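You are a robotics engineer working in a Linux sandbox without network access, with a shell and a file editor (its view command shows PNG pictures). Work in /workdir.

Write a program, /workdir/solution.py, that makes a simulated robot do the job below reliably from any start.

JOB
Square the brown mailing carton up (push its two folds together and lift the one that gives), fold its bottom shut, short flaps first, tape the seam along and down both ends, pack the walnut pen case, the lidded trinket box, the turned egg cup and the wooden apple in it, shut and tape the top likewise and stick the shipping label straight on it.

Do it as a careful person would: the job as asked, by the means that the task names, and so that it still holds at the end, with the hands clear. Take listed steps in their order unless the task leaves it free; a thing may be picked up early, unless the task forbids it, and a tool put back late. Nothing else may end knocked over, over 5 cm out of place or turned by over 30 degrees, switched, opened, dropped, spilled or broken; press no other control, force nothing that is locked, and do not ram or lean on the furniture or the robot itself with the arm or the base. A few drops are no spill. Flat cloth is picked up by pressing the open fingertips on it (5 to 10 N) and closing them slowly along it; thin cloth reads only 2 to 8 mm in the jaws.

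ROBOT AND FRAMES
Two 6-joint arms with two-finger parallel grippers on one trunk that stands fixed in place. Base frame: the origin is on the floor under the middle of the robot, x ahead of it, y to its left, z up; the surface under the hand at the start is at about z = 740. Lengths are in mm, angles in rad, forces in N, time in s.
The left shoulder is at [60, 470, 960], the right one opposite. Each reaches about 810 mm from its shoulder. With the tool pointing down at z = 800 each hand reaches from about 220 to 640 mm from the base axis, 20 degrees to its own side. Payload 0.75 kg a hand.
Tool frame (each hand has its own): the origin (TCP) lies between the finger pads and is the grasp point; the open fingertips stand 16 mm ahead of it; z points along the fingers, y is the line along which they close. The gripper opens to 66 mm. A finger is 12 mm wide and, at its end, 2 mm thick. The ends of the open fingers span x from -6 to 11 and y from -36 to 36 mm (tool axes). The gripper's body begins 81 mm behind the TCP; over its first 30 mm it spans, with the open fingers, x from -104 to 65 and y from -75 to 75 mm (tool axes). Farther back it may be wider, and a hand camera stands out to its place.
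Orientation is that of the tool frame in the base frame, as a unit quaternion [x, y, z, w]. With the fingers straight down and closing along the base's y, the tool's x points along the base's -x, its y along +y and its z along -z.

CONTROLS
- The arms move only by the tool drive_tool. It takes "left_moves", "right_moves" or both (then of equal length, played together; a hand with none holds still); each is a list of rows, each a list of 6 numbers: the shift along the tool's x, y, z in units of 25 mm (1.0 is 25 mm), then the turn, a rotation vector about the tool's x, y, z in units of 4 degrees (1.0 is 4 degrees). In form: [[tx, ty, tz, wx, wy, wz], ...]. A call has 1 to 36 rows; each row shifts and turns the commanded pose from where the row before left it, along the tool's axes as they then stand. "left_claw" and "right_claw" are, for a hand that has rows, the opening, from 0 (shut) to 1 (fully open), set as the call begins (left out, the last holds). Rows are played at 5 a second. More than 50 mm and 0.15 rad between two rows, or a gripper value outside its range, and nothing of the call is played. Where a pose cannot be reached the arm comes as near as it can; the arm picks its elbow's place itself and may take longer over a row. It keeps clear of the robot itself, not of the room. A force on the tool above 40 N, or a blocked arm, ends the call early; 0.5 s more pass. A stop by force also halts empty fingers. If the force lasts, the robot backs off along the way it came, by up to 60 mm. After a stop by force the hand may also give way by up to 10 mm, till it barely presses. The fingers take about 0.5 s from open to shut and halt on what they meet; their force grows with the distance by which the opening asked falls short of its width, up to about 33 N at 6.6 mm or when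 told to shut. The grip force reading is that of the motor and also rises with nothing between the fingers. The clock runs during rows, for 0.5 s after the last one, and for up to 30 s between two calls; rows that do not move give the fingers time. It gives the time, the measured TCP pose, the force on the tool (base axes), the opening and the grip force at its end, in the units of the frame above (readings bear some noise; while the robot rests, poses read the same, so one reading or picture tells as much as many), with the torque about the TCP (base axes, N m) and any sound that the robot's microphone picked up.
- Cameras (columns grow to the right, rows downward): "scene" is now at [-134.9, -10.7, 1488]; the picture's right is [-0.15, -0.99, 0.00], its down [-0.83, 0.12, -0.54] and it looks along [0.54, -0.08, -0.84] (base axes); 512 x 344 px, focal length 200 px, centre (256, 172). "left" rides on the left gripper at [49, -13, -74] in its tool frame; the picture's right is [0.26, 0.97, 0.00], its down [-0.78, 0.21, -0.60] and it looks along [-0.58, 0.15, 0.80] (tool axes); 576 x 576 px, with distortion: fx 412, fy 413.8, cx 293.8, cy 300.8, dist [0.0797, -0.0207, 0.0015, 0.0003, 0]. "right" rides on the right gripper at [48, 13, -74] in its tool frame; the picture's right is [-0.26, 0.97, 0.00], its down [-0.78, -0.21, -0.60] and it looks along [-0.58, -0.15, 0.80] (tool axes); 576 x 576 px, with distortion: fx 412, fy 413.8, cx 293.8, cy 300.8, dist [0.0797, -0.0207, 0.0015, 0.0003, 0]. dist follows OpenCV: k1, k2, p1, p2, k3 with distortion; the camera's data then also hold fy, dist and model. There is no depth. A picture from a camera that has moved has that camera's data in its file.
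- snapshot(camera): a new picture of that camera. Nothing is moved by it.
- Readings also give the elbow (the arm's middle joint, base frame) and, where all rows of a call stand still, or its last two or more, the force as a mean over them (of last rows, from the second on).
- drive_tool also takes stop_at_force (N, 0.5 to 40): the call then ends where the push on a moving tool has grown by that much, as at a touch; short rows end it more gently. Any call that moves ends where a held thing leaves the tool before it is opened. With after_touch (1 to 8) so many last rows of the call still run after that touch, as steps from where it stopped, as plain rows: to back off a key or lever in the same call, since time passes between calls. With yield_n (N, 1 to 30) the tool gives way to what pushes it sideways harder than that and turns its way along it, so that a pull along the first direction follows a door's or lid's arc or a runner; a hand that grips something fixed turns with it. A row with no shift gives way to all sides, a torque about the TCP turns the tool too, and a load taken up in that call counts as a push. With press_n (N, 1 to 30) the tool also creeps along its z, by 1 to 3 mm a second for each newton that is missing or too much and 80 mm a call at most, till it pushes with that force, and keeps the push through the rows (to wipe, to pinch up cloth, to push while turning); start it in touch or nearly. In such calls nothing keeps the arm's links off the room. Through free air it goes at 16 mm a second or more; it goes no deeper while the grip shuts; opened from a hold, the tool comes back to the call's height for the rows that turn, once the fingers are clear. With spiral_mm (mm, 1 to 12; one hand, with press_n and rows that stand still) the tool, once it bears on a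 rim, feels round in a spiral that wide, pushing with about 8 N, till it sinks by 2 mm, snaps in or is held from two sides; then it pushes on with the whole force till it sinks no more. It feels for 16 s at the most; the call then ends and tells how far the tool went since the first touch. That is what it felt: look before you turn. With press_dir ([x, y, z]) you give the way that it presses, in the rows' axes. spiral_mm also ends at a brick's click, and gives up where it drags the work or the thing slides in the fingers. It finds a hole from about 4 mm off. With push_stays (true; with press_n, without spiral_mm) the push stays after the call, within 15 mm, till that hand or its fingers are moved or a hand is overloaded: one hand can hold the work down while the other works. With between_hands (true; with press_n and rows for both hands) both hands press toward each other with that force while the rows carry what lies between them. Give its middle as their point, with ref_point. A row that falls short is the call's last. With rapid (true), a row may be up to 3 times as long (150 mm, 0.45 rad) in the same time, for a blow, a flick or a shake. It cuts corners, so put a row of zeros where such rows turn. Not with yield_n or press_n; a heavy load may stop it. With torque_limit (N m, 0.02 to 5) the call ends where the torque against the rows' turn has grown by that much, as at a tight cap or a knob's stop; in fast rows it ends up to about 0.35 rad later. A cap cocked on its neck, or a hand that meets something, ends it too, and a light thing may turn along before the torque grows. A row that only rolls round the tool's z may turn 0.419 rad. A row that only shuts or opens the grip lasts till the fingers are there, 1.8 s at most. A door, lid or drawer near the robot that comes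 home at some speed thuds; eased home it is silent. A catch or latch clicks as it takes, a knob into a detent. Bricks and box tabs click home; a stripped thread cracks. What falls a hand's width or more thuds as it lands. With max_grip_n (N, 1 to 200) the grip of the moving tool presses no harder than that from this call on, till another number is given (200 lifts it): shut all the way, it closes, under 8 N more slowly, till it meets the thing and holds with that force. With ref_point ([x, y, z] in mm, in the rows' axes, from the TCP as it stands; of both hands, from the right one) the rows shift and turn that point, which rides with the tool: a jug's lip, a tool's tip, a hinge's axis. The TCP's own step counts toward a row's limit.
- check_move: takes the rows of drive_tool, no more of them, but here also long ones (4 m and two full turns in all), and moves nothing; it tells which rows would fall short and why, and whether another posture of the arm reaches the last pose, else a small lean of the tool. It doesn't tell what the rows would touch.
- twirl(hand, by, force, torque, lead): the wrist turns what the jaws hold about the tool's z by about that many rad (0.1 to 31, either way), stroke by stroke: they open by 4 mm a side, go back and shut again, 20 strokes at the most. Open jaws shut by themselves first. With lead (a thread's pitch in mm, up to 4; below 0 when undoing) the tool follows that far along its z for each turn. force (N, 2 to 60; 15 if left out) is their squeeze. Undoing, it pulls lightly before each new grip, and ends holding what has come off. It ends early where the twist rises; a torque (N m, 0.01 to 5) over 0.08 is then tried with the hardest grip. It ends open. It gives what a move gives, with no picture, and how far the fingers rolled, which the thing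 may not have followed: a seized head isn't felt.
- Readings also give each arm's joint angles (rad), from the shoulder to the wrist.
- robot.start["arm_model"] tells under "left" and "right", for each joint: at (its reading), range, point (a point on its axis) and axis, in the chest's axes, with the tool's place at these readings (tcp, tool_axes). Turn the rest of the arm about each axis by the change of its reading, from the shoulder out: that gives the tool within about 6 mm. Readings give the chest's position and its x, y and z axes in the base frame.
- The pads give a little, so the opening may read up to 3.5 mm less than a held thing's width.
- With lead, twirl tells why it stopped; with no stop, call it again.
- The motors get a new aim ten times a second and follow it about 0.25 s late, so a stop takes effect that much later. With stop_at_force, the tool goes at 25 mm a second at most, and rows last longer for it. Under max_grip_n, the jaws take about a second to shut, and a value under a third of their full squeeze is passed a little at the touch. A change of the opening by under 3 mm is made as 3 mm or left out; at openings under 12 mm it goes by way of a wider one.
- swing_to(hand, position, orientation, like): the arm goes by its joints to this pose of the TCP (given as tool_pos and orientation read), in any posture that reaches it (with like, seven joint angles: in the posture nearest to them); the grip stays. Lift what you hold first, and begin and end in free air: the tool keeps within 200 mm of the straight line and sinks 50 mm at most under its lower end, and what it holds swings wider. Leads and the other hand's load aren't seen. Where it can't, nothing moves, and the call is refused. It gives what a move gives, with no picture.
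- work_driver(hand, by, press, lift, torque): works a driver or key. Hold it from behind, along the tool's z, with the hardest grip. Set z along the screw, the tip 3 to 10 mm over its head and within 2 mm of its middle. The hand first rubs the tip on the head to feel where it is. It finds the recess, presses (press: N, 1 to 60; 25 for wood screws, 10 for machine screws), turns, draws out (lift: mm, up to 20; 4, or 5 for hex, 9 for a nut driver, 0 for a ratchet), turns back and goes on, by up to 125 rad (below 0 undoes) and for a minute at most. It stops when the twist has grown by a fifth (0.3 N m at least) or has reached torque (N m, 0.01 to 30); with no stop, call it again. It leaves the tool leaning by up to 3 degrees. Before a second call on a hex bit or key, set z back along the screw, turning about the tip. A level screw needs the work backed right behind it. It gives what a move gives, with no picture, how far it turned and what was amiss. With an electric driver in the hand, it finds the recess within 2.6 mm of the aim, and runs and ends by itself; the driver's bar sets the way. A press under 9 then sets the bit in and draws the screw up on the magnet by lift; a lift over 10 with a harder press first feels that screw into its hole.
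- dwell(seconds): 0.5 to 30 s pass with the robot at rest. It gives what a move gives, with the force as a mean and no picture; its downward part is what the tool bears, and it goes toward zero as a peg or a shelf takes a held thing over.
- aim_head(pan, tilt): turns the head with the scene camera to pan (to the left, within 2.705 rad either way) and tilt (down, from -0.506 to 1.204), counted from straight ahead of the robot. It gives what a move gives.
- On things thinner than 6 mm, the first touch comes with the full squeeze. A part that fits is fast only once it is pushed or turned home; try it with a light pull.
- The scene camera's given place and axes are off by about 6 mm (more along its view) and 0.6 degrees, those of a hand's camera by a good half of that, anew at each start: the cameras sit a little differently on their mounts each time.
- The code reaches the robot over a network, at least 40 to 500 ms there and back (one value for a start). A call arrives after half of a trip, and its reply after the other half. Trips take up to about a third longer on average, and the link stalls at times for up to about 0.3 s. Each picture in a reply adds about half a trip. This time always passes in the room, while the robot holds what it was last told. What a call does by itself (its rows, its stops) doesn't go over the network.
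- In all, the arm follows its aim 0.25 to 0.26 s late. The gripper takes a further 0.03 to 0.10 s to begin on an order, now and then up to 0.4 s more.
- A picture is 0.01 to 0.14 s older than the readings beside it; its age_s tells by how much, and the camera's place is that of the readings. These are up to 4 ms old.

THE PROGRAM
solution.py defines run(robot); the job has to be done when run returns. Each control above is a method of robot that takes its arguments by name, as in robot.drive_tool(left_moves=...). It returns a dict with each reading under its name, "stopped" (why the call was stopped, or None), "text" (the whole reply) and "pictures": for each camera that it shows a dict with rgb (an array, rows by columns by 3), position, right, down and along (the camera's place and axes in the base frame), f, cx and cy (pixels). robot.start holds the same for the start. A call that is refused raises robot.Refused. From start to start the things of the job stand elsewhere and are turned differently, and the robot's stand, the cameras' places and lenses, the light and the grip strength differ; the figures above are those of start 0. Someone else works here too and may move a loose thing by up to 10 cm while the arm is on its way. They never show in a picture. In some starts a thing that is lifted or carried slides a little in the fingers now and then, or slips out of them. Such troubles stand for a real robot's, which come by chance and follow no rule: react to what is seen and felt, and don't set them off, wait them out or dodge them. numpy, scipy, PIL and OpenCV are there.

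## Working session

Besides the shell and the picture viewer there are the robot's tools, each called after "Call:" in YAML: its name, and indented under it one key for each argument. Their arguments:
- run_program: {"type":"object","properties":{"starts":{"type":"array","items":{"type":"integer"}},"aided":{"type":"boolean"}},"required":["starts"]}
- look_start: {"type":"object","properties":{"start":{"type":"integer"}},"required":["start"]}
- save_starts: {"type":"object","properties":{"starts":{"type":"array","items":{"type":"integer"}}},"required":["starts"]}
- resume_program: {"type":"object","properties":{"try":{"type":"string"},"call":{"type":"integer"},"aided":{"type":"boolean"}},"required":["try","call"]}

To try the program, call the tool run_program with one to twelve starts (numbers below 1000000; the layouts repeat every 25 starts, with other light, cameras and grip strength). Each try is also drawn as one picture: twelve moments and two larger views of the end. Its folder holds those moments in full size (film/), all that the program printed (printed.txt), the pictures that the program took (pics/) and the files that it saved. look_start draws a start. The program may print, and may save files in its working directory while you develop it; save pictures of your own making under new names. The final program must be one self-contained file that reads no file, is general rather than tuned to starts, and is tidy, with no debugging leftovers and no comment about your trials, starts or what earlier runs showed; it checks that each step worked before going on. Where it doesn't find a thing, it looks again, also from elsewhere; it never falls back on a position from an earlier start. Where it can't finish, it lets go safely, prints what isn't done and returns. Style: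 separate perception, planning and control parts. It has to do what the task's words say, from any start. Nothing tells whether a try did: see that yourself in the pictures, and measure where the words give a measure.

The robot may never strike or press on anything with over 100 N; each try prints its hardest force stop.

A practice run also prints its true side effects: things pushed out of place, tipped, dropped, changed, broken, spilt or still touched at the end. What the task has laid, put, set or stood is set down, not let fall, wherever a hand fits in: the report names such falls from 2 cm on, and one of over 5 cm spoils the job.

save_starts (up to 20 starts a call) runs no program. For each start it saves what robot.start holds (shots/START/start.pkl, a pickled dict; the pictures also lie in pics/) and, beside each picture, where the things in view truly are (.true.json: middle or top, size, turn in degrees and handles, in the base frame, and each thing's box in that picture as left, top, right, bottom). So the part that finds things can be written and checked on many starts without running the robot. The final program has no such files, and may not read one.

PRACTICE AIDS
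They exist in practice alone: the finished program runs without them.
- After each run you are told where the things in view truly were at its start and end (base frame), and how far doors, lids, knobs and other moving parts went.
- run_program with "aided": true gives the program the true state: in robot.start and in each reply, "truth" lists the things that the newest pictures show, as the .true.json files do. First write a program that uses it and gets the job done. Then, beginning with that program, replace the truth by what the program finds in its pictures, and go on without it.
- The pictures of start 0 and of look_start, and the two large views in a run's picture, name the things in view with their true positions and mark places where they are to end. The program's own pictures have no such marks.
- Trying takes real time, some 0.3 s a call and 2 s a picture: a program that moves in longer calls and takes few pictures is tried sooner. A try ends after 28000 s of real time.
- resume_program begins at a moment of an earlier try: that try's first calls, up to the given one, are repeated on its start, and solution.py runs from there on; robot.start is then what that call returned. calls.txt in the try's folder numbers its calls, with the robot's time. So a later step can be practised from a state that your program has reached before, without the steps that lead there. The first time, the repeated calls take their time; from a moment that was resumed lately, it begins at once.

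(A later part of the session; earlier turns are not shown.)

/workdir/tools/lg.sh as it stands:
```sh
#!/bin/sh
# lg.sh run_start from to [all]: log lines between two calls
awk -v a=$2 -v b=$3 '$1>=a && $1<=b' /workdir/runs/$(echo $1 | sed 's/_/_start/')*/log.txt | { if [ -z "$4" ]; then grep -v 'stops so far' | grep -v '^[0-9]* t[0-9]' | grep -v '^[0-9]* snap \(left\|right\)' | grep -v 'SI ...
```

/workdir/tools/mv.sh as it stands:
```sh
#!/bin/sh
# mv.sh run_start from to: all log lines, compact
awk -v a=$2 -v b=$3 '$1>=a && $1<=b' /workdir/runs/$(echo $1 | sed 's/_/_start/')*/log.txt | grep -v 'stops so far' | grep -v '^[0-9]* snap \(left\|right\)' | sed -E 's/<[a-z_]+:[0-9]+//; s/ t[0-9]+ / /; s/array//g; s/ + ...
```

```bash
cd /workdir && cat src/44_poses.py src/46_planner.py
```

```text
# ======================================================================================
# Planning: where the tool stands against the things (angles in degrees)
# ======================================================================================

WORK = Pose([366, -75, TABLE], rz(-48 * DEG))                    # where both hands reach the carton's bottom
PACKING = Pose([388, -83, TABLE], WORK.R)                        # and its top
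TIPPED = Pose([390, -130, TABLE], rz(-68 * DEG) @ rx(-SQUARE))   # where it lies while it is turned over
BESIDE = -250                                                    # right of this y, items are handy for packing
PARKED = {"left": np.array([0.11, -0.22, 1.5, 0.62, 1.78, -1.48]),       # out of the way, watching the carton
          "right": np.array([-0.4, -0.26, 1.53, 0.57, 2.0, -1.85])}
SIGNS = (1, -1)
SPREAD = np.array([-68, 0, -68, 0])                              # the flaps while the carton is packed
UPRIGHT = -9                                                     # the long ones before they are folded
UPRIGHT_GRIPS, ALL_GRIPS = (0, 8, 14, 20, 28), (0, 10, 20, 30, 40, 50)    # tilts of the tool
MOST_LEAN = 14                                                   # and across the fingers

# The places in the carton, from its floor's middle. The gripper only fits in near the middle,
# so the last two items stand on the pen case.
SLOTS = {"pen case": (0, -9, 0), "trinket box": (0, 43, 0), "egg cup": (36, -9, 26), "apple": (-34, -9, 26)}


def open_carton():
    """The carton as it stands to be packed."""
    return Carton(WORK).folded(90).over().placed(PACKING).resting()


def at_work(carton):
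    """The carton as it should stand for the work on its upper end."""
    return carton.placed(PACKING if carton.flaps[1, 0] > 1 else WORK).resting()


def tipped(carton):
    """The standing carton once it is laid on its side, with its lower end as the one that is worked on."""
    return carton.placed(TIPPED).over().resting()


def has_strayed(carton, distance, angle):
    return np.any(np.array(at_work(carton).pose.apart(carton.pose)) > [distance, angle * DEG])


def slot(carton, name):
    """An item's place in the carton, as a list of goals (cost, pose)."""
    return [(0, carton.pose @ Pose(np.add(SLOTS[name], FLOOR * Z)))]


def tip_at(point, R, x=3.8, y=0.0, z=FINGERTIP):
    """The tool pose with orientation R whose spot (x, y, z) lies at point."""
    return Pose(point - R @ [x, y, z], R)


def edge_at(point, R, depth, sign=-1):
    """As tip_at, for the fingers' edge that faces sign * x, depth behind the tips."""
    return tip_at(point, R, 3.8 + sign * (4.6 + 0.36 * depth), z=FINGERTIP - depth)


def swung(place, by):
    """The flat carton's place once it has been turned by its right end."""
    return place.turned(by * Z, place(45 * X))


def stop_pose(place, lean, out=2, height=2):
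    """The shut fingers on the table, as a stop for the left fold. They tilt away as the wall rises."""
    R = place.R @ ry(-np.interp(lean, [45, 76], [30, 44]) * DEG) @ axes(-Z, -Y)
    return tip_at(place([-LONG / 2 - 1 - out, -36, height]), R, y=-2)


def fold_pose(place, lean, tilt=None, rolled=0.0):
    """The open fingers' edges on the right fold, the tool tilted over the carton by tilt. Rolled (up
    to 1), only the near finger bears on it, and more steeply from above."""
    tilt = np.interp(lean, [10, 60, 78], [-10, -25, -30]) if tilt is None else tilt
    fold = [LONG / 2 + 1 + SHORT * np.cos(lean * DEG), 10 * rolled - 44, 4.3 + SHORT * np.sin(lean * DEG)]
    depth = np.interp(lean, [2, 60], [7, 12]) + 10 * rolled
    R = place.R @ ry(-tilt * DEG) @ axes(-Z, X) @ rz(48 * rolled * DEG)
    return tip_at(place(fold), R, -0.8 - 0.38 * depth, 34 + 10 * rolled, FINGERTIP - depth)


def overfold_pose(place, lean):
    """The same beyond square, so steeply that the carton folds rather than slides."""
    return fold_pose(place, lean, np.interp(lean, [115, 142], [48, 40]), 1)


def tips_on_flap(carton, k, angle, spot, R, face=-1, y=0.0):
    """The fingertips on a flap's outer (face -1) or inner face, at spot (along, from the crease)."""
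    flap = carton.flap(k, 0, angle * DEG)
    normal = face * flap.R[:, 1]
    room = CARD / 2 + 4.6 * abs(normal @ R[:, 0]) + (0 if y else 2 * abs(normal @ R[:, 1]))
    return tip_at(flap([spot[0], 0, spot[1]]) + room * normal, R, y=y)


def flap_stroke(carton, k, along, stages, toward, y=0.0):
    """Poses that fold a flap in by its outer face, from stages (angle, distance from the crease,
    lean of the tool). toward is the way of the tool's x in the crease's frame."""
    return [tips_on_flap(carton, k, angle, (along, distance),
                         carton.hinge(k).R @ rx(lean * DEG) @ axes(-Z, toward), y=y)
            for angle, distance, lean in stages]


def flap_spread(carton, k, angle, along):
    """The shut fingers that push a flap out: their edge on its free edge, later their tips on its face."""
    R = carton.hinge(k).R @ rx(np.interp(-angle, [-20, 0, 49, 75, 120], [28, 20, 42, 42, 24]) * DEG) @ axes(-Z, Y)
    if angle < -62:
        return tips_on_flap(carton, k, angle, (along, 50), R, 1)
    return edge_at(carton.flap(k, 0, angle * DEG)([along, CARD / 2, FLAP]), R, 21)


def flap_pinch(carton, k, angle, spot, side, sign):
    """The tips on both faces of a flap, coming from its free edge (side 0) or its +x end (90)."""
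    z = ry(side * DEG) @ -Z
    return carton.flap(k, 0, angle * DEG) @ tip_at([spot[0], 0, spot[1]], axes(z, sign * np.cross(Y, z)))


def behind_corner(carton, k, way, tilt, lean, sign, off=0):
    """The shut fingers' edge on the top of a wall, at the end where a push turns the carton that way (1 is to
    the left). They tilt across the wall and lean along it."""
    along, top = (SHORT / 2 - 20, LID - CARD) if k % 2 else (LONG / 2 - 20, LID)
    R = ry(lean * DEG) @ rx(tilt * DEG) @ axes(-Z, sign * Y)
    return carton.wall(k) @ edge_at(np.array([way * along, -CARD - off, top]), R, 22, sign)


def carry_path(carton, goal, lifts):
    """The carton's poses on its way to goal, its lowest corner lifts above the table meanwhile."""
    corners = carton.placed(Pose()).boxes().reshape(-1, 3)
    between = [carton.pose.toward(goal.pose, share) for share in np.linspace(0, 1, len(lifts))]
    return ([carton.pose] + [pose.shifted(Z * (TABLE + lift - pose(corners)[:, 2].min()))
                             for pose, lift in zip(between, lifts)] + [goal.pose])


def drawn_back(pose, stages, axis):
    """The pose drawn back and leant about its fingertips, for each of stages (distance, lean)."""
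    return [pose.backed(back).turned(axis * lean * DEG, pose.backed(back)(FINGERTIP * Z)) for back, lean in stages]


GUN_GRIP = tip_at(np.array([-40, -17, 13]), axes(-Z, X))     # the tool in the gun's frame


def gun_lift(pose, grip, lean, swing, pull):
    """The tool's poses that come to the lying gun, leaning sideways by lean, and lift it. So that it
    doesn't twist in the fingers, it is first rolled up on edge on its nose, and meanwhile swung to the
    right and pulled nearer. Backward, they lay it down, and the table rights a gun that droops."""
    tip, nose = grip(FINGERTIP * Z), Pose([150, -62, 0])
    droop = max(np.arctan2(grip.R[0, 2], -grip.R[2, 2]), 0)
    level = grip.turned(droop * Y, tip)
    on_edge = np.interp(-tip[0], [45, 110], [58, 76])
    first, leant = (pose @ level.turned(angle * DEG * X, tip) for angle in (1.4 * lean, lean))
    poses = [first.backed(110), leant]
    for pitch, roll, share in ((0, lean, 0), (4, lean + 10, 0.1), (11, 0.62 * on_edge, 0.55), (14, on_edge, 1)):
        gun = (pose @ Pose(-share * pull * X).turned(-share * swing * DEG * Z, ROLL) @ nose
               @ Pose(R=ry(pitch * DEG) @ rx(roll * DEG) @ ry(share * droop)) @ nose.inverse())
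        poses.append(gun.shifted((TABLE - gun(GUN.skin)[:, 2].min()) * Z) @ level.toward(grip, share))
    return poses + [poses[-1].shifted(40 * Z)]


def roller_pose(carton, x, z, rise):
    """The gun's pose with its roller at (x, 0, z) of the carton, its handle rise above the carton's -x."""
    R = carton.pose.R @ ry(rise * DEG) @ axes(-Y, X)
    return Pose(carton.pose([x, 0, z]) - R @ ROLLER, R)


def near_wall_rise(lowest, z):
    """The handle's rise with the roller at z, such that the hand is no lower than at the tape's end."""
    return max(lowest - 0.37 * (z - 2), 12)


def label_grip(side, sign):
    """The tool in the label's frame: its tips on the end that hangs over the feeder, coming from that side."""
    return tip_at(np.array([-30 - abs(side) / 15, 0, 0]), rz(side * DEG) @ axes(X, sign * Y))


def label_pinch(pose, grip):
    """That grip on the label on its feeder, with the tool tilted up from the table."""
    return pose @ grip.turned(28 * DEG * Y, grip([3.8, 0, FINGERTIP])).shifted(FEEDER_TOP * Z)


def label_descent(pose, grip):
    """The tool's poses that bring the label's far end down first, then the rest, to pose."""
    length = 50 - grip([3.8, 0, FINGERTIP])[0]
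    return [pose @ tip_at(np.array([50 - length * np.cos(a), 0, 2 + length * np.sin(a)]), ry(25 * DEG) @ grip.R)
            for a in np.linspace(40, 3 + 2.5 * (length - 80), 5) * DEG]


def label_presses(pose, places):
    """Options (cost, poses, detail) for the fingertips to come down on the label at these places along it."""
    return [(0, [pose @ tip_at(np.array([x, 0, z]), ry(15 * DEG) @ axes(-Z, sign * X))
                 for x, z in [(places[0], 30), *itertools.product(places, [0])]], pose) for sign in SIGNS]


def alike(pose, symmetry):
    """The poses in which a thing stands just as in this one."""
    return [pose @ Pose(R=rz(a)) for a in np.arange(0, 2 * np.pi - 1e-6, symmetry or 15 * DEG)]


def grips(thing, tilts):
    """(cost, the tool's pose in the thing's frame) for the ways to hold an item, cheapest first."""
    options = [(0.12 * tilt + 0.12 * abs(along) + (sign < 0) * 0.1,
                tip_at(np.array([along, 0, thing.hold]), ry(sign * tilt * DEG) @ axes(-Z, X),
                       z=FINGERTIP - thing.depth))
               for tilt in tilts for sign in SIGNS[:1 + (tilt > 0)]
               for along in ((0, 25, -25) if thing.symmetry else (0,))]
    return sorted(options, key=lambda option: option[0])


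# ======================================================================================
# Planning: the hands' ways for each part of the job
# ======================================================================================


def possible(plan, *arguments):
    """Whether plan finds a way."""
    try:
        plan(*arguments)
        return True
    except Failed:
        return False


class Planner:
    """Chooses ways for the two arms among the given blocks. Raises Failed where there is none."""

    def __init__(self, left, right, blocks):
        self.left, self.right, self.blocks = left, right, list(blocks)

    def way(self, what, arms, options, gap, parts=(), carried=(), enough=25.0):
        """The best of options (cost, poses, detail) for one of the arms, clear of parts too."""
        room, options = Room(self.blocks + list(parts)), list(options)
        ways = [best_way(arm, options, gap, room, carried, enough) for arm in arms]
        if not any(ways):
            raise Failed(f"there is no room or reach to {what}")
        return max(filter(None, ways), key=lambda way: min(way.room, enough) - way.cost)

    def viewing(self, arms, target, distance, directions, parts):
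        """A pose, if there is one, from which a hand's camera sees target, in one of the directions from it."""
        ways = []
        for arm in arms:
            options = [(k, [looking(arm, target + distance * unit(direction), target, up, 22 * DEG)], None)
                       for k, direction in enumerate(directions) for up in (Z, X, -X, Y, -Y)
                       if abs(unit(direction) @ up) < 0.95]
            ways.append(best_way(arm, options, FULL_GAP, Room(self.blocks + parts), enough=40))
        return max(filter(None, ways), key=lambda way: min(way.room, 40) - way.cost, default=None)

    # ---- the carton

    def sliding(self, start, goal, lean=FLAT_LEAN):
        """The open fingertips that press the carton flat and take it from start to goal: on its middle, or to
        turn it, on its end."""
        x, across = (75 + SHORT * np.cos(lean), X) if start.apart(goal)[1] > DEG else (SHORT / 2, Y)
        spots = [tip_at(np.array([x, 0, 11]), axes(-Z, sign * across)) for sign in SIGNS]
        options = [(0, [(start @ spot).backed(55 + SHORT * np.sin(lean)), start @ spot, goal @ spot], None) for spot in spots]
        return self.way("slide the carton", [self.right, self.left], options, FULL_GAP)

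    def squaring(self, place, lean=2):
        """The ways of the hand that stops the left fold and of the one that lifts the right, from lean on."""
        stop = [stop_pose(place, lean, 18, 70), stop_pose(place, lean), stop_pose(place, 90), stop_pose(place, 90).backed(170)]
        first = fold_pose(place, lean).shifted(8 * place.R[:, 0])
        lift = ([first.shifted(70 * Z), first] + [fold_pose(place, each) for each in (25, 50, 78) if each > lean]
                + [fold_pose(place, 78, 5), fold_pose(place, 90, 35)] + [overfold_pose(place, each) for each in (90, 115, 145)])
        return [self.way("stop the left fold", [self.left], [(0, stop, None)], 0),
                self.way("lift the right fold", [self.right], [(0, lift, None)], FULL_GAP)]

    def standing_up(self, carton):
        """A pinch of the lying carton's upper wall that stands it at the place of work."""
        goal = at_work(carton)
        path, options = carry_path(carton, goal, [45, 45, 45, 42, 38, 32, 26, 20, 16]), []
        for more, sign in itertools.product((0, 5), SIGNS):
            grip = carton.placed(Pose()).hinge(2) @ Pose([0, 0, -3], axes(-Z, sign * X))
            poses = (drawn_back(carton.pose @ grip, ((105, 36 + more), (50, 27 + more), (25, 16 + more)), -carton.pose.R[:, 0])
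                     + [pose @ grip for pose in path]
                     + drawn_back(goal.pose @ grip, ((50, 10), (105, 25)), goal.pose.R[:, 0]))
            options.append((3 * more, poses, goal))
        return self.way("stand the carton up", [self.right], options, 56)

    def tipping(self, carton):
        """The two hands' ways that clasp the carton's ends and lay it on its side. Their detail is
        the outward direction of the wall at each pose."""
        path, ways = carry_path(carton, carton.placed(TIPPED).resting(), [22] * 9), []
        for arm, end in ((self.left, -1), (self.right, 1)):
            options = []
            for roll, first, last in itertools.product(range(0, 360, 30), *[(0, -14, 14)] * 2):
                tilts = np.interp(np.arange(len(path)), [1, len(path) - 2], [first, last]) * DEG
                toward = rx(roll * DEG) @ Y
                poses = [pose @ tip_at(np.array([end * END, -24, 26]),
                                       axes(np.sin(tilt) * toward - end * np.cos(tilt) * X, toward),
< truncated lines 282-425 >
...ear, share in itertools.product((160, 148, 138), (12, 18, 24, 29, 33, 37), (0, 0.3, 0.6)):
            R = grip.toward(GUN_GRIP, share).R
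            reckoned = Pose(ROLLER - R @ grip.inverse()(ROLLER), R)
            stages = [(out + 15, 8, 110), (out, 2, far), (out, 25, far), (out, 50, 120), (90, 76, 92), (85, 64, 68), (-26, 64, 68),
                      (-90, 64, 58), (-out, 43, near_wall_rise(near, 43)), (-out, 2, near), (-out, 2, 62), (-out - 50, 14, 62)]
            if roller_pose(carton, *stages[1])(ROLL)[2] > TABLE + ROLL_RADIUS:
                cost = 1.2 * (near - 12) + 0.5 * (160 - far) + 2 * reckoned.apart(grip)[1] / DEG + share
                options.append((cost, [roller_pose(carton, *stage) @ reckoned for stage in stages], (far, near, reckoned)))
        return self.way("tape the seam", [self.right], sorted(options, key=lambda option: option[0]), GUN.width,
                        carried=GUN.blocks_at(grip.inverse()), enough=12)

    def peeling(self, pose, carton):
        """The way that takes the label off its feeder so that it can be stuck on. Its detail is the grip."""
        plans = []
        for arm, sign, side in itertools.product((self.left, self.right), SIGNS, range(-75, 76, 15)):
            grip = label_grip(side, sign)
            pinch = label_pinch(pose, grip)
            takes = [(0.2 * (70 - back) + 0.15 * abs(side), [pinch.backed(back), pinch, pinch.shifted(pose.R @ [-8, 0, 20]),
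                                                             pinch.shifted(100 * Z).backed(back - 20)], grip) for back in (70, 40)]
            take = best_way(arm, takes, 30, Room(self.blocks + carton.blocks()), enough=15)
            for merit, lay, _ in self.stickings(arm, grip, carton)[:1] if take else ():
                plans.append((merit + take.merit - 2 * np.abs(take.start - lay.start).max(), take))
        if not plans:
            raise Failed("there is no room or reach to move the label")
        return max(plans, key=lambda plan: plan[0])[1]

    def stickings(self, arm, grip, carton):
        """(merit, the way that brings the label down, that of the other hand, which presses its far
        end), best first. The ways' detail is the label's pose on the carton."""
        plans = []
        for heading, flap in itertools.product((0, np.pi), SIGNS):
            goal = carton.pose @ Pose([0, 33 * flap, LID], rz(heading))
            descent = label_descent(goal, grip)
            lay = best_way(arm, [(0, [descent[0].shifted(25 * Z)] + descent + [descent[-1].backed(90)], goal)],
                           8, Room(self.blocks))
            press = lay and best_way(self.left if arm is self.right else self.right,
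                                     label_presses(goal, [38]), 30, Room(self.blocks))
            if press and ball_gap(lay.balls[-2], press.balls[1]) > 5:
                plans.append((lay.merit + press.merit + flap, lay, press))
        return sorted(plans, key=lambda plan: -plan[0])

    def smoothing(self, pose):
        """The way that presses the label, which lies at pose, down from end to end."""
        return self.way("press the label down", [self.left, self.right], label_presses(pose, [38, 12, -14, -40]), 30)

    # ---- the items

    def takes(self, thing, pose, room, tilts, lean=0):
        """(the tool's pose on the item, way) for the ways to take it, cheapest first. A way's detail
        is the item's pose as it comes to lie in the fingers, which lean sideways by lean (degrees).
        From under something, it is lifted aslant."""
        lifts = [45 * Z] + [rz(45 * k * DEG) @ [-35, 0, 45] for k in (0, 1, -1, 2, -2, 3, -3, 4)]
        lift = next((lift for lift in lifts if room.clearance(dots(pose.shifted(lift)(thing.skin))) > 6), lifts[0])
        poses = [each.turned(angle * DEG * each.R[:, 0], each(thing.hold * Z)).shifted(0.2 * lean * Z)
                 for each in alike(pose, thing.symmetry) for angle in {lean, -lean}]
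        for (cost, grip), arm in itertools.product(grips(thing, tilts), (self.right, self.left)):
            options = ((cost, [(each @ grip).backed(105), each @ grip, (each @ grip).shifted(lift)], each)
                       for each in poses if arm.may_reach(pose.p))
            take = best_way(arm, options, min(thing.width + 18, FULL_GAP), room, enough=12)
            if take:
                yield grip, take

    def putting(self, arm, thing, grip, goals, parts, rise=20):
        """The way that sets an item, held by grip, at the best of goals (cost, pose), or None."""
        options = ((cost, [(each @ grip).shifted(35 * Z).backed(rise), (each @ grip).shifted(35 * Z),
                           each @ grip, (each @ grip).backed(rise + 45)], each)
                   for cost, goal in goals if arm.may_reach(goal.p) for each in alike(goal, thing.symmetry))
        return best_way(arm, options, thing.width + 8, Room(self.blocks + parts), enough=12)

    def moving(self, thing, pose, goals, parts, tilts, rise=20, lean=0):
        """The ways that take an item at pose and set it at the best of goals (cost, pose), or None.
        For a long item that lies far off, the fingers may lean sideways."""
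        best, top = None, -np.inf
        for grip, take in self.takes(thing, pose, Room(self.blocks + parts), tilts, lean) if goals else ():
            if 24 - take.cost - goals[0][0] <= top:
                break
            put = self.putting(take.arm, thing, grip, goals, parts, rise)
            if put and put.start[4] * take.start[4] > 0:
                score = min(take.room, 12) + min(put.room, 12) - take.cost - put.cost
                if score > top:
                    best, top = (take, put), score
        if not best and thing.symmetry and tilts == ALL_GRIPS and lean < MOST_LEAN:
            return self.moving(thing, pose, goals, parts, tilts, rise, lean + MOST_LEAN / 2)
        return best

    def raking(self, thing, pose, parts, loose=()):
        """A list with the way, if there is one, of shut fingers that hook behind one end of a long item
        and swing it nearer. The item may nudge the loose blocks. The way's detail holds its poses."""

        def remote(pose):    # how far the wrist has to go to grip it
            return min(np.linalg.norm(pose(170 * end * X) - self.right.shoulder) for end in SIGNS)

        fixed, room, options = Room(self.blocks + parts), Room([*self.blocks, *parts, *loose]), []
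        for each, end, angle in itertools.product(alike(pose, np.pi), SIGNS, (55, 40, 25)):
            track = [each.turned(-end * a * DEG * Z, each(-60 * end * X)) for a in np.linspace(0, angle, 5)]
            gain = remote(each) - remote(track[-1])
            swept = dots(np.concatenate([on(thing.skin) for on in track[1:]]))
            nudge = max(4 - room.clearance(swept), 0) if gain > angle and fixed.clearance(swept) > 4 else np.inf
            if nudge < 18:
                for tilt, skew, sign in itertools.product((15, 25, 35, 45, 52), (0, 25, -25), SIGNS):
                    hook = edge_at(np.array([52 * end, 20, 26]), rz(skew * DEG) @ rx(tilt * DEG) @ axes(-Z, sign * Y), 16, -sign)
                    behind = hook.shifted(8 * Y)
                    poses = [(each @ behind).shifted(55 * Z), each @ behind, *[on @ hook for on in track[1:]],
                             (track[-1] @ behind).shifted(55 * Z)]
                    options.append((0.5 * tilt + 0.1 * abs(skew) - 0.1 * gain + nudge, poses, track))
        return list(filter(None, [best_way(self.right, options, 0, room, enough=15)]))

    def packs_from(self, name, pose):
        """Whether an item at pose can be packed once the carton stands open, or at least be moved by the right hand."""
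        thing, carton = THINGS[name], open_carton().folded(1.2 * SPREAD)
        parts = carton.blocks()
        return (any(take.arm is self.right and take.room > 8
                    for _, take in self.takes(thing, pose, Room(self.blocks + parts), ALL_GRIPS))
                or bool(self.moving(thing, pose, slot(carton, name), parts, UPRIGHT_GRIPS, 100)))


# ======================================================================================
# Planning: the use of the table
# ======================================================================================


def later_ways(planner):
    """The ways and the carton's blocks for all that is done to it once it stands."""
    open_down, open_up = Carton(WORK).resting(), open_carton()
    tipped = open_down.folded(90).placed(TIPPED).resting()
    ways = [*planner.tipping(open_down.folded(90)), planner.standing_up(tipped.over()),
            *planner.spreading(open_up), *planner.raising(open_up.folded(SPREAD)),
            *planner.folding_short(open_up), planner.pinching_long(open_up), planner.taping(open_up)]
    under_flaps = block([-END - 15, -SHORT - 15, 0], [END + 15, SHORT + 15, HEIGHT]).placed(PACKING)
    return ways, open_down.blocks() + tipped.blocks() + [under_flaps]


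def early_ways(planner, places):
    """The same for sliding the flat carton through places, squaring it at the last and standing it up."""
    place = places[-1]
    slid = place @ Pose([-30, 0, 0])
    ways = [*planner.squaring(place), planner.standing_up(lying_carton(slid, SQUARE))]
    cartons = [lying_carton(each, lean * DEG) for each, lean in ((place, 45), (place, 90), (slid, 115), (slid, 145))]
    for start, goal in zip(places, places[1:]):
        ways.append(planner.sliding(start, goal))
        cartons += [lying_carton(start.toward(goal, share), FLAT_LEAN) for share in (0.35, 0.7, 1)]
    return ways, [part for carton in cartons for part in carton.blocks()]


def slidings(start):
    """(cost, places) for the ways to shift and turn the flat carton, cheapest first."""
    plans, askew = [], [wrap(yaw * DEG - start.yaw) for yaw in (-87, -80)]
    for by in {0.0} | {np.clip(by, -most * DEG, most * DEG) for by in askew for most in (10, 20, 40) if abs(by) > 6 * DEG}:
        turning = (6 + 0.1 * abs(by) / DEG) * bool(by)
        plans.append((turning, [start] + [swung(start, by)] * bool(by)))
        for x, y in itertools.product(range(366, 427, 12), range(-215, -105, 15)):
            place = on_table(x, y, start.yaw + by)
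            cost = turning + 6 + 0.03 * (start.apart(place)[0] + np.hypot(x - 400, y + 165))
            plans += [(cost, [start, *between, place]) for between in ([[swung(start, by)], [swung(place, -by)]] if by else [[]])]
    return sorted(plans, key=lambda plan: plan[0])


def swept_room(ways, blocks):
    """The room that ways and blocks take up as low down as things stand."""
    balls = np.concatenate([each for way in ways for each in way.balls])
    return Room(blocks, balls[balls[:, 2] - balls[:, 3] < TABLE + 90])


def distance_to(room, name, pose, step=1):
    return room.clearance(dots(pose(THINGS[name].skin[::step])))


def intrudes(room, name, pose, margin=12.0):
    return any(distance_to(room, name, pose, step) < margin for step in (17, 1))    # a few points tell most cases


def plan_workplace(left, right, fixtures, table, things, start, stuck, stiff):
    """Where the flat carton, now at start, is best squared up: the places that it is to be slid to, the
    room that is needed for the job then, and the things that stand in it. The stuck ones have to stay.
    The arms' soft first joints push only so hard: a stiff carton needs a shorter lever."""
    bare = Planner(left, right, fixtures + blocks_of(things, ITEMS))
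    stuck = stuck + [name for name in ITEMS if not any(
        take for lean in {0, MOST_LEAN * bool(THINGS[name].symmetry)}
        for take in bare.takes(THINGS[name], things[name], Room(bare.blocks), ALL_GRIPS, lean))]
    best, least = None, np.inf
    for fixed, extra in ((stuck + ["tape gun"], 0), (stuck, 30)):
        planner = Planner(left, right, fixtures + blocks_of({name: things[name] for name in fixed}))
        later = None
        for cost, places in slidings(start):
            if extra + cost >= least:
                break
            try:
                ways, blocks = early_ways(planner, places)
                later = later or later_ways(planner)
            except Failed:
                continue
            gap = min(distance_to(Room(blocks), name, things[name]) for name in fixed)
            if gap > 0:
                room = swept_room(ways + later[0], blocks + later[1])
                loose = [name for name in things if name not in fixed and intrudes(room, name, things[name])]
                levers = np.abs([(way[1].p - way.arm.shoulder) @ places[-1].R[:, 1] for way in ways[:2]])
                cost += (extra + 3 * len(loose) + 2 * max(0, 15 - min(way.room for way in ways[:2])) + 3 * max(0, 7 - gap)
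                         + sum(way.cost for way in ways) + 0.4 * np.maximum(levers - (285 if stiff else 375), 0).sum())
                if cost < least and "tape gun" in loose:
                    rooms = [room, Room(planner.blocks + lying_carton(start, FLAT_LEAN).blocks())]
                    spots = free_spots("tape gun", things["tape gun"], table, rooms, 1)
                    cost += spots[0][0] if spots else np.inf
                if cost < least:
                    best, least = (places[1:], room, loose), cost
    if best is None:
        raise Failed("there is no place to square the carton up")
    return best


def free_spots(name, pose, table, rooms, count):
    """(cost, pose) for the best places on the table, clear of rooms, where a thing that is now at
    pose could stand. Cheap are those that the right arm, which packs, reaches with ease, and for what
    may roll, those far from the table's edge."""
    thing, shoulder, spots = THINGS[name], Arm("right").shoulder, []
    for x, y in itertools.product(range(240, 660, 20), range(-800, 400, 15)):
        outward = np.array([x, y]) - shoulder[:2]
        cost = np.clip(0.08 * (np.linalg.norm(outward) - 520), 0, 12) + 0.006 * np.hypot(x - pose.p[0], y - pose.p[1])
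        cost += 4 * (y > BESIDE - 10)
        if not thing.symmetry:
            cost += 0.06 * max(0, 130 - cv2.pointPolygonTest(table, (x, y), True))
        yaws = {"pen case": np.arctan2(*outward[::-1]) + np.array([0, 0.5, -0.5, SQUARE]),
                "tape gun": pose.yaw + np.array([0, 0.2, -0.2, -0.4, 0.4] if outward[1] < 150 else [])}
        spots += [(cost + k, on_table(x, y, yaw)) for k, yaw in enumerate(yaws.get(name, [pose.yaw]))]
    rim = cv2.convexHull(np.float32(thing.skin[thing.skin[:, 2] < 1, :2]))[:, 0]
    for margin in (18,) if name in ITEMS else (18, 11, 5):
        free = ((cost + 2 * (18 - margin), spot) for cost, spot in sorted(spots, key=lambda each: each[0])
                if all(cv2.pointPolygonTest(table, tuple(spot([*xy, 0])[:2]), True) > 5 for xy in 0.72 * rim)
                and not any(intrudes(room, name, spot, margin) for room in rooms))
        best = list(itertools.islice(free, count))
        if best:
            return best
    return []
```

```bash
cd /workdir && cat tmp/a9.py; W=170 tools/lg.sh 098_189 900 960 | head -80
```

```text
exec(open('solution.py').read()); DEV['quiet']=True; TAP=None; log=lambda *a:None
job=undump(glob.glob('runs/092_start166/ck_14*')[0])[1]; cell=job.cell; pl=cell.planner()
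_print({n:p.p[:2] for n,p in cell.things.items()})
def way(what,arms,options,gap,*a,**k):
    if 'pinch' not in what: return Planner.way(pl,what,arms,options,gap,*a,**k)
    push=np.concatenate(pl.pushing_long(c,-55,24).balls); o=[]
    for cost,poses,_ in options:
        w=Way(arms[0],poses,gap,hand_balls(gap),Room(pl.blocks))
        o.append('%d/%d'%(max(w.room,-99),min(ball_gap(np.c_[P(BODY_BALLS[:,:3]),BODY_BALLS[:,3]],push) for P in poses[-3:-1])))
    _print(c.pose.p[:2],*o)
pl.way=way
for xy in ((388,-83),(378,-83),(370,-80),(361,-80),(366,-75),(357,-68)):
    c=cell.carton.placed(Pose([*xy,cell.carton.pose.p[2]],WORK.R)); pl.pinching_long(c)
924 snap scene btf=-14 bw=90 fbf=90 ftf=-16 ltf=94 lw=90 rbf=90 rtf=106 rw=90
924 TRACK wedge_flaps:2823<fold_flaps:2844 [380.2 -76.6 792.2] yaw -48.5 lean 90.0 [-11. 98. -15. 98.] err [-5.4 3.7 0.2] spread 1.1 yaw 0.6 0.1s
931 snap scene btf=-14 bw=90 fbf=90 ftf=-16 ltf=95 lw=90 rbf=90 rtf=103 rw=90
931 TRACK wedge_flaps:2823<fold_flaps:2844 [374.8 -71.9 792.2] yaw -48.8 lean 90.0 [-11. 98. -15. 98.] err [-4.8 2.9 0.2] spread 0.8 yaw 0.2 0.1s
936 snap scene btf=-14 bw=90 fbf=90 ftf=-16 ltf=95 lw=90 rbf=90 rtf=100 rw=90
936 TRACK wedge_flaps:2823<fold_flaps:2844 [361.6 -61.3 792.2] yaw -48.3 lean 90.0 [-11. 98. -15. 98.] err [-5.4 3. 0.2] spread 1.0 yaw 0.8 0.3s
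943 snap scene btf=-14 bw=90 fbf=90 ftf=-16 ltf=96 lw=90 rbf=90 rtf=100 rw=90
943 TRACK wedge_flaps:2823<fold_flaps:2844 [360.1 -58.7 792.2] yaw -47.0 lean 90.0 [-11. 98. -15. 98.] err [-4.7 3.3 0.2] spread 3.4 yaw 2.1 0.1s
945 snap scene btf=-14 bw=90 fbf=90 ftf=-16 ltf=96 lw=90 rbf=90 rtf=100 rw=90
945 TRACK fold_flaps:2847<attempt:3300 [359.2 -57.7 792.2] yaw -47.3 lean 90.0 [-11. 98. -15. 98.] err [-4.8 3.6 0.2] spread 3.3 yaw 1.8 0.1s
945 WAY pinch the long flap there is no room or reach to pinch the long flap
945 PRINT Trouble with the step 'fold the top shut': there is no room or reach to pinch the long flap.
945 at attempt:3300 > <lambda>:3212 > fold_flaps:2847 > pinching_long:1576 > way:1462
945 PRINT failed at call 945
959 snap scene 
960 snap scene 
```

```bash
cd /workdir && grep -n "def folding_short" -A95 src/46_planner.py | cut -d- -f2- | cut -c1-175; tools/mv.sh 098_189 915 945
```

```text
117:    def folding_short(self, carton):
        """The strokes that fold both short flaps: the left with shut fingers, the right with one
        of its open ones, so that it ends as a wedge between the flaps, with the left leaning out of its
        way. They are offset so as to push the tube square."""
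        angles, parts = (-25, -10, 10, 30, 50, 70, 92), carton.blocks(without=[1, 3])
        shut, spread, offset = [], [], np.clip(1.2 * (90 - carton.lean / DEG), -6, 6)
        for sign, most in itertools.product(SIGNS, (80, 70, 60)):
            stages = zip(angles, (51, 51, 51, 51, 48, 45, 42), np.minimum((80, 80, 75, 58, 47, 46, 54), most))
            shut.append((0.5 * (80 - most), flap_stroke(carton, 3, offset + 22, stages, sign * X), None))
            stages = zip(angles, (51, 51, 51, 51, 53, 57, 63), np.minimum((80, 80, 72, 55, 36, 16, 0), most))
            spread.append((0.5 * (80 - most), flap_stroke(carton, 1, offset - 22, stages, sign * X, sign * 34), None))
        parts = [part for part in parts if part.size[0] > SHORT + 10]
        return (self.way("fold the near short flap", [self.left], shut, 0, parts),
                self.way("fold the far short flap", [self.right], spread, FULL_GAP, parts))

    def pinching_long(self, carton):
        """The left hand's pinch on the end of its long flap, which folds that over the short ones."""
        options = []
        for side, sign in itertools.product((90, 80, 70, 60), SIGNS):
            spot = ry(side * DEG) @ [0, 0, -26] + [LONG / 2 - 2.5, 0, FLAP - 14 * (side / 90) ** 2]
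            poses = [flap_pinch(carton, 2, angle, spot[::2], side, sign)
                     for angle in [*np.linspace(carton.flaps[0, 2] / DEG, 62, 9), 40]]
            options.append((0.15 * abs(90 - side), [poses[0].backed(45)] + poses + [poses[-1].backed(45)], None))
        return self.way("pinch the long flap", [self.left], options, 36)

    def pushing_long(self, carton, along, gap):
        """The right hand's stroke that folds the other long flap, at that place along it. Its detail is the flap's angles."""
        angles, options = np.linspace(min(carton.flaps[0, 0] / DEG, 30) - 16, 92, 9), []
        for most, sign in itertools.product((36, 28, 20), SIGNS):
            stages = zip(angles, np.linspace(56, 52, 9), np.clip(85 - angles, 6, most))
            options.append((0.8 * (36 - most), flap_stroke(carton, 0, along, stages, sign * Y), angles))
        return self.way("fold the long flap", [self.right], options, gap)

    def holding_shut(self, carton):
        """The left hand's stroke that presses its long flap down with one finger, and ends with the other
        finger across the seam."""
        options = [(0.3 * (45 - most), [
            tips_on_flap(carton, 2, angle, (72, 53), carton.pose.R @ rx(-min(90 - angle, most) * DEG) @ ry(-15 * DEG) @ axes(-Z, -X), y=18)
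            for angle in range(0, 91, 15)], None) for most in (45, 35, 25)]
        return self.way("hold the flaps down", [self.left], options, 34)

    def holding_aside(self, carton):
        """The left hand's way down on its long flap, out of the gun's path."""
        pose = tip_at(carton.pose([-60, 58, LID]), carton.pose.R @ rx(-35 * DEG) @ axes(-Z, -Y), x=-0.8)
        return self.way("hold the carton", [self.left], [(0, [pose.shifted(25 * Z), pose], None)], 40)

    def turning(self, carton):
        """The two hands' ways that turn the shut carton toward its place by opposite corners, as far as they
        reach. Their detail is the carton as it then stands."""
        room, home, plans = Room(self.blocks), at_work(carton).pose, []

        def clearance(points):    # as high up as the label hangs
            return room.clearance(dots([[x, y, TABLE + FEEDER_TOP] for x, y, _ in points]))

        middle = max((home.p - [x, y, 0] for x in (0, 8, 16, 24) for y in (0, 12, 24)),
                     key=lambda p: min(clearance([p]), 142) - 0.1 * np.linalg.norm(p - home.p))
        turn_left = wrap(home.yaw - carton.pose.yaw)
        ways_round = [turn_left] + [turn_left - np.copysign(2 * np.pi, turn_left)] * int(abs(turn_left) > 160 * DEG)
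        for whole, most, first in itertools.product(ways_round, (95, 70, 45, 25), range(4)):
            by, ways = np.clip(whole, -most * DEG, most * DEG), []
            track = [carton.placed(carton.pose.toward(Pose(middle, rz(by) @ carton.pose.R), share)) for share in np.linspace(0, 1, 8)]
            stages = [(track[0], 10), *[(each, 0) for each in track[1:]], (track[-1], 10)]
            for arm, k in ((self.left, first), (self.right, (first + 2) % 4)):
                options = []
                for lean, tilt, sign in itertools.product((0, 20, -20), (0, 15, -15), SIGNS):
                    poses = [behind_corner(each, k, np.sign(by), tilt, lean, sign, off) for each, off in stages]
                    options.append((0.1 * abs(tilt) + 0.4 * abs(lean),
                                    [poses[0].shifted(45 * Z)] + poses + [poses[-1].shifted(45 * Z)], track[-1]))
                ways.append(best_way(arm, options, 0, room, enough=15))
                if not ways[-1]:
                    break
            if all(ways) and min(map(ball_gap, ways[0].balls, ways[1].balls)) > 15:
                corners = np.concatenate([each.boxes().reshape(-1, 3) for each in track[1:]])
                plans.append((min(way.merit for way in ways) + 0.3 * abs(by) / DEG + 3 * min(clearance(corners), 10), ways))
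        if not plans:
            raise Failed("there is no room or reach to turn the carton")
        return max(plans, key=lambda plan: plan[0])[1]

    # ---- tape and label

    def taking_gun(self, pose, grip=GUN_GRIP):
        """The way that lifts the gun. If it can be, the wrist is bent backward, as it is for taping;
        the forearm only rolls that far if the tool leans a little."""
        choices = sorted((0.12 * abs(swing - 20) + 0.6 * abs(lean - 5) + 0.1 * abs(pull), lean, swing, pull) for lean, swing, pull
                         in itertools.product((0, 5, 8, 11, 14, 18), (-40, -10, 10, 20, 30, 40, 55, 75, 100, 130), (0, 50, -60)))

        def options():
            return ((cost, gun_lift(pose, grip, *choice), None) for cost, *choice in choices)

        way = best_way(self.right, options(), 50, Room(self.blocks), enough=14, backward=True)
        return way if way and way.room > 5 else self.way("take the tape gun", [self.right], options(), 50, enough=14)

    def toppling(self, pose):
        """The way that takes the gun, which stands on edge at pose, by its handle and tips it toward its side."""
        foot, options = on_table(*pose.p[:2], pose.yaw), []
        axis = np.cross(Z, -pose.R[:, 2])
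915 trace:2091| l [324 -36 857] lag [-2 -0 -0] F [1 -2 5] push [-0 2 -3] gap 0| r [382 -106 865] lag [1 0 0] F [0 -2 4] push [0 2 -2] gap 66
916 trace:2091| l [323 -35 851] lag [-2 -1 0] F [0 0 5] push [-1 2 -4] gap 0| r [380 -103 858] lag [0 -0 0] F [0 -1 4] push [0 3 -1] gap 66
917 trace:2091| l [322 -35 848] lag [-1 -1 1] F [1 0 5] push [-1 2 -3] gap 0| r [379 -102 853] lag [0 0 0] F [-1 -3 3] push [1 3 -1] gap 66
918 trace:2091| l [321 -35 848] lag [-0 -1 2] F [2 -1 3] push [-1 1 -2] gap 0| r [379 -102 853] lag [0 0 0] F [-2 -4 4] push [1 3 -1] gap 66
919 trace:2091| r [378 -100 850] lag [0 -0 0] F [0 -1 4] push [1 3 -0] gap 66
920 trace:2091| r [377 -99 846] lag [0 -0 -0] F [0 -1 2] push [1 3 -0] gap 66
921 trace:2091| r [377 -98 842] lag [-0 -0 -0] F [2 -1 4] push [1 3 -0] gap 66
922 trace:2091| r [377 -98 842] lag [-0 -0 0] F [1 0 4] push [0 2 -1] gap 66
923 wedge_flaps:2822| r [377 -98 840] lag [-0 -0 2] F [0 0 2] push [0 0 -1] gap 66
924 snap scene btf=-14 bw=90 fbf=90 ftf=-16 ltf=94 lw=90 rbf=90 rtf=106 rw=90
924 TRACK wedge_flaps:2823 [380 -76 792] yaw -48 lean 90 [-11 98 -15 98] err [-5 3 0] spread 1 yaw 0 0s
925 trace:2091| r [375 -98 840] lag [-1 3 1] F [-2 -3 2] push [-0 -0 0] gap 66
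926 trace:2091| r [373 -95 841] lag [-2 2 0] F [-2 -3 2] push [-0 0 1] gap 65
927 trace:2091| r [373 -94 841] lag [-5 5 0] F [0 -5 2] push [-0 1 1] gap 65
928 trace:2091| r [370 -91 842] lag [-4 4 0] F [1 -4 3] push [-1 2 1] gap 65
929 trace:2091| r [366 -88 842] lag [-1 0 0] F [0 -7 1] push [-2 3 1] gap 65
930 wedge_flaps:2822| r [366 -88 842] lag [-1 0 0] F [-2 -3 1] push [-0 0 1] gap 65
931 snap scene btf=-14 bw=90 fbf=90 ftf=-16 ltf=95 lw=90 rbf=90 rtf=103 rw=90
931 TRACK wedge_flaps:2823 [374 -71 792] yaw -48 lean 90 [-11 98 -15 98] err [-4 2 0] spread 0 yaw 0 0s
932 trace:2091| r [366 -88 842] lag [-4 3 0] F [-2 -7 2] push [-0 0 1] gap 65
933 trace:2091| r [366 -88 842] lag [-7 6 0] F [1 -6 1] push [-1 0 1] gap 65
934 trace:2091| r [354 -78 841] lag [4 -3 0] F [0 -2 3] push [-2 2 1] gap 64
935 wedge_flaps:2822| r [354 -77 842] lag [5 -4 -0] F [-4 -2 3] push [-0 0 1] gap 64
936 snap scene btf=-14 bw=90 fbf=90 ftf=-16 ltf=95 lw=90 rbf=90 rtf=100 rw=90
936 TRACK wedge_flaps:2823 [361 -61 792] yaw -48 lean 90 [-11 98 -15 98] err [-5 3 0] spread 1 yaw 0 0s
937 trace:2091| r [354 -77 842] lag [1 -1 -0] F [-4 -2 2] push [1 -0 1] gap 64
938 trace:2091| r [354 -77 842] lag [-2 1 -0] F [-3 -2 1] push [1 -1 1] gap 64
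939 trace:2091| r [354 -77 842] lag [-6 4 -0] F [0 0 2] push [0 -1 1] gap 64
940 trace:2091| r [353 -77 842] lag [-6 5 -0] F [0 -5 1] push [-0 -0 0] gap 64
941 trace:2091| r [352 -75 842] lag [-5 3 -0] F [1 -6 1] push [-1 1 0] gap 64
942 wedge_flaps:2822| r [352 -75 842] lag [-5 3 -0] F [-1 -5 2] push [-0 0 0] gap 64
943 snap scene btf=-14 bw=90 fbf=90 ftf=-16 ltf=96 lw=90 rbf=90 rtf=100 rw=90
943 TRACK wedge_flaps:2823 [360 -58 792] yaw -47 lean 90 [-11 98 -15 98] err [-4 3 0] spread 3 yaw 2 0s
944 fold_flaps:2845| l [267 22 908] lag [-0 1 0] F [0 -3 -2] gap 0
945 snap scene btf=-14 bw=90 fbf=90 ftf=-16 ltf=96 lw=90 rbf=90 rtf=100 rw=90
945 TRACK fold_flaps:2847 [359 -57 792] yaw -47 lean 90 [-11 98 -15 98] err [-4 3 0] spread 3 yaw 1 0s
945 WAY pinch the long flap there is no room or reach to pinch the long flap
945 PRINT Trouble with the step 'fold the top shut': there is no room or reach to pinch the long flap.
945 at attempt:3300 > <lambda>:3212 > fold_flaps:2847 > pinching_long:1576 > way:1462
945 PRINT failed at call 945
```

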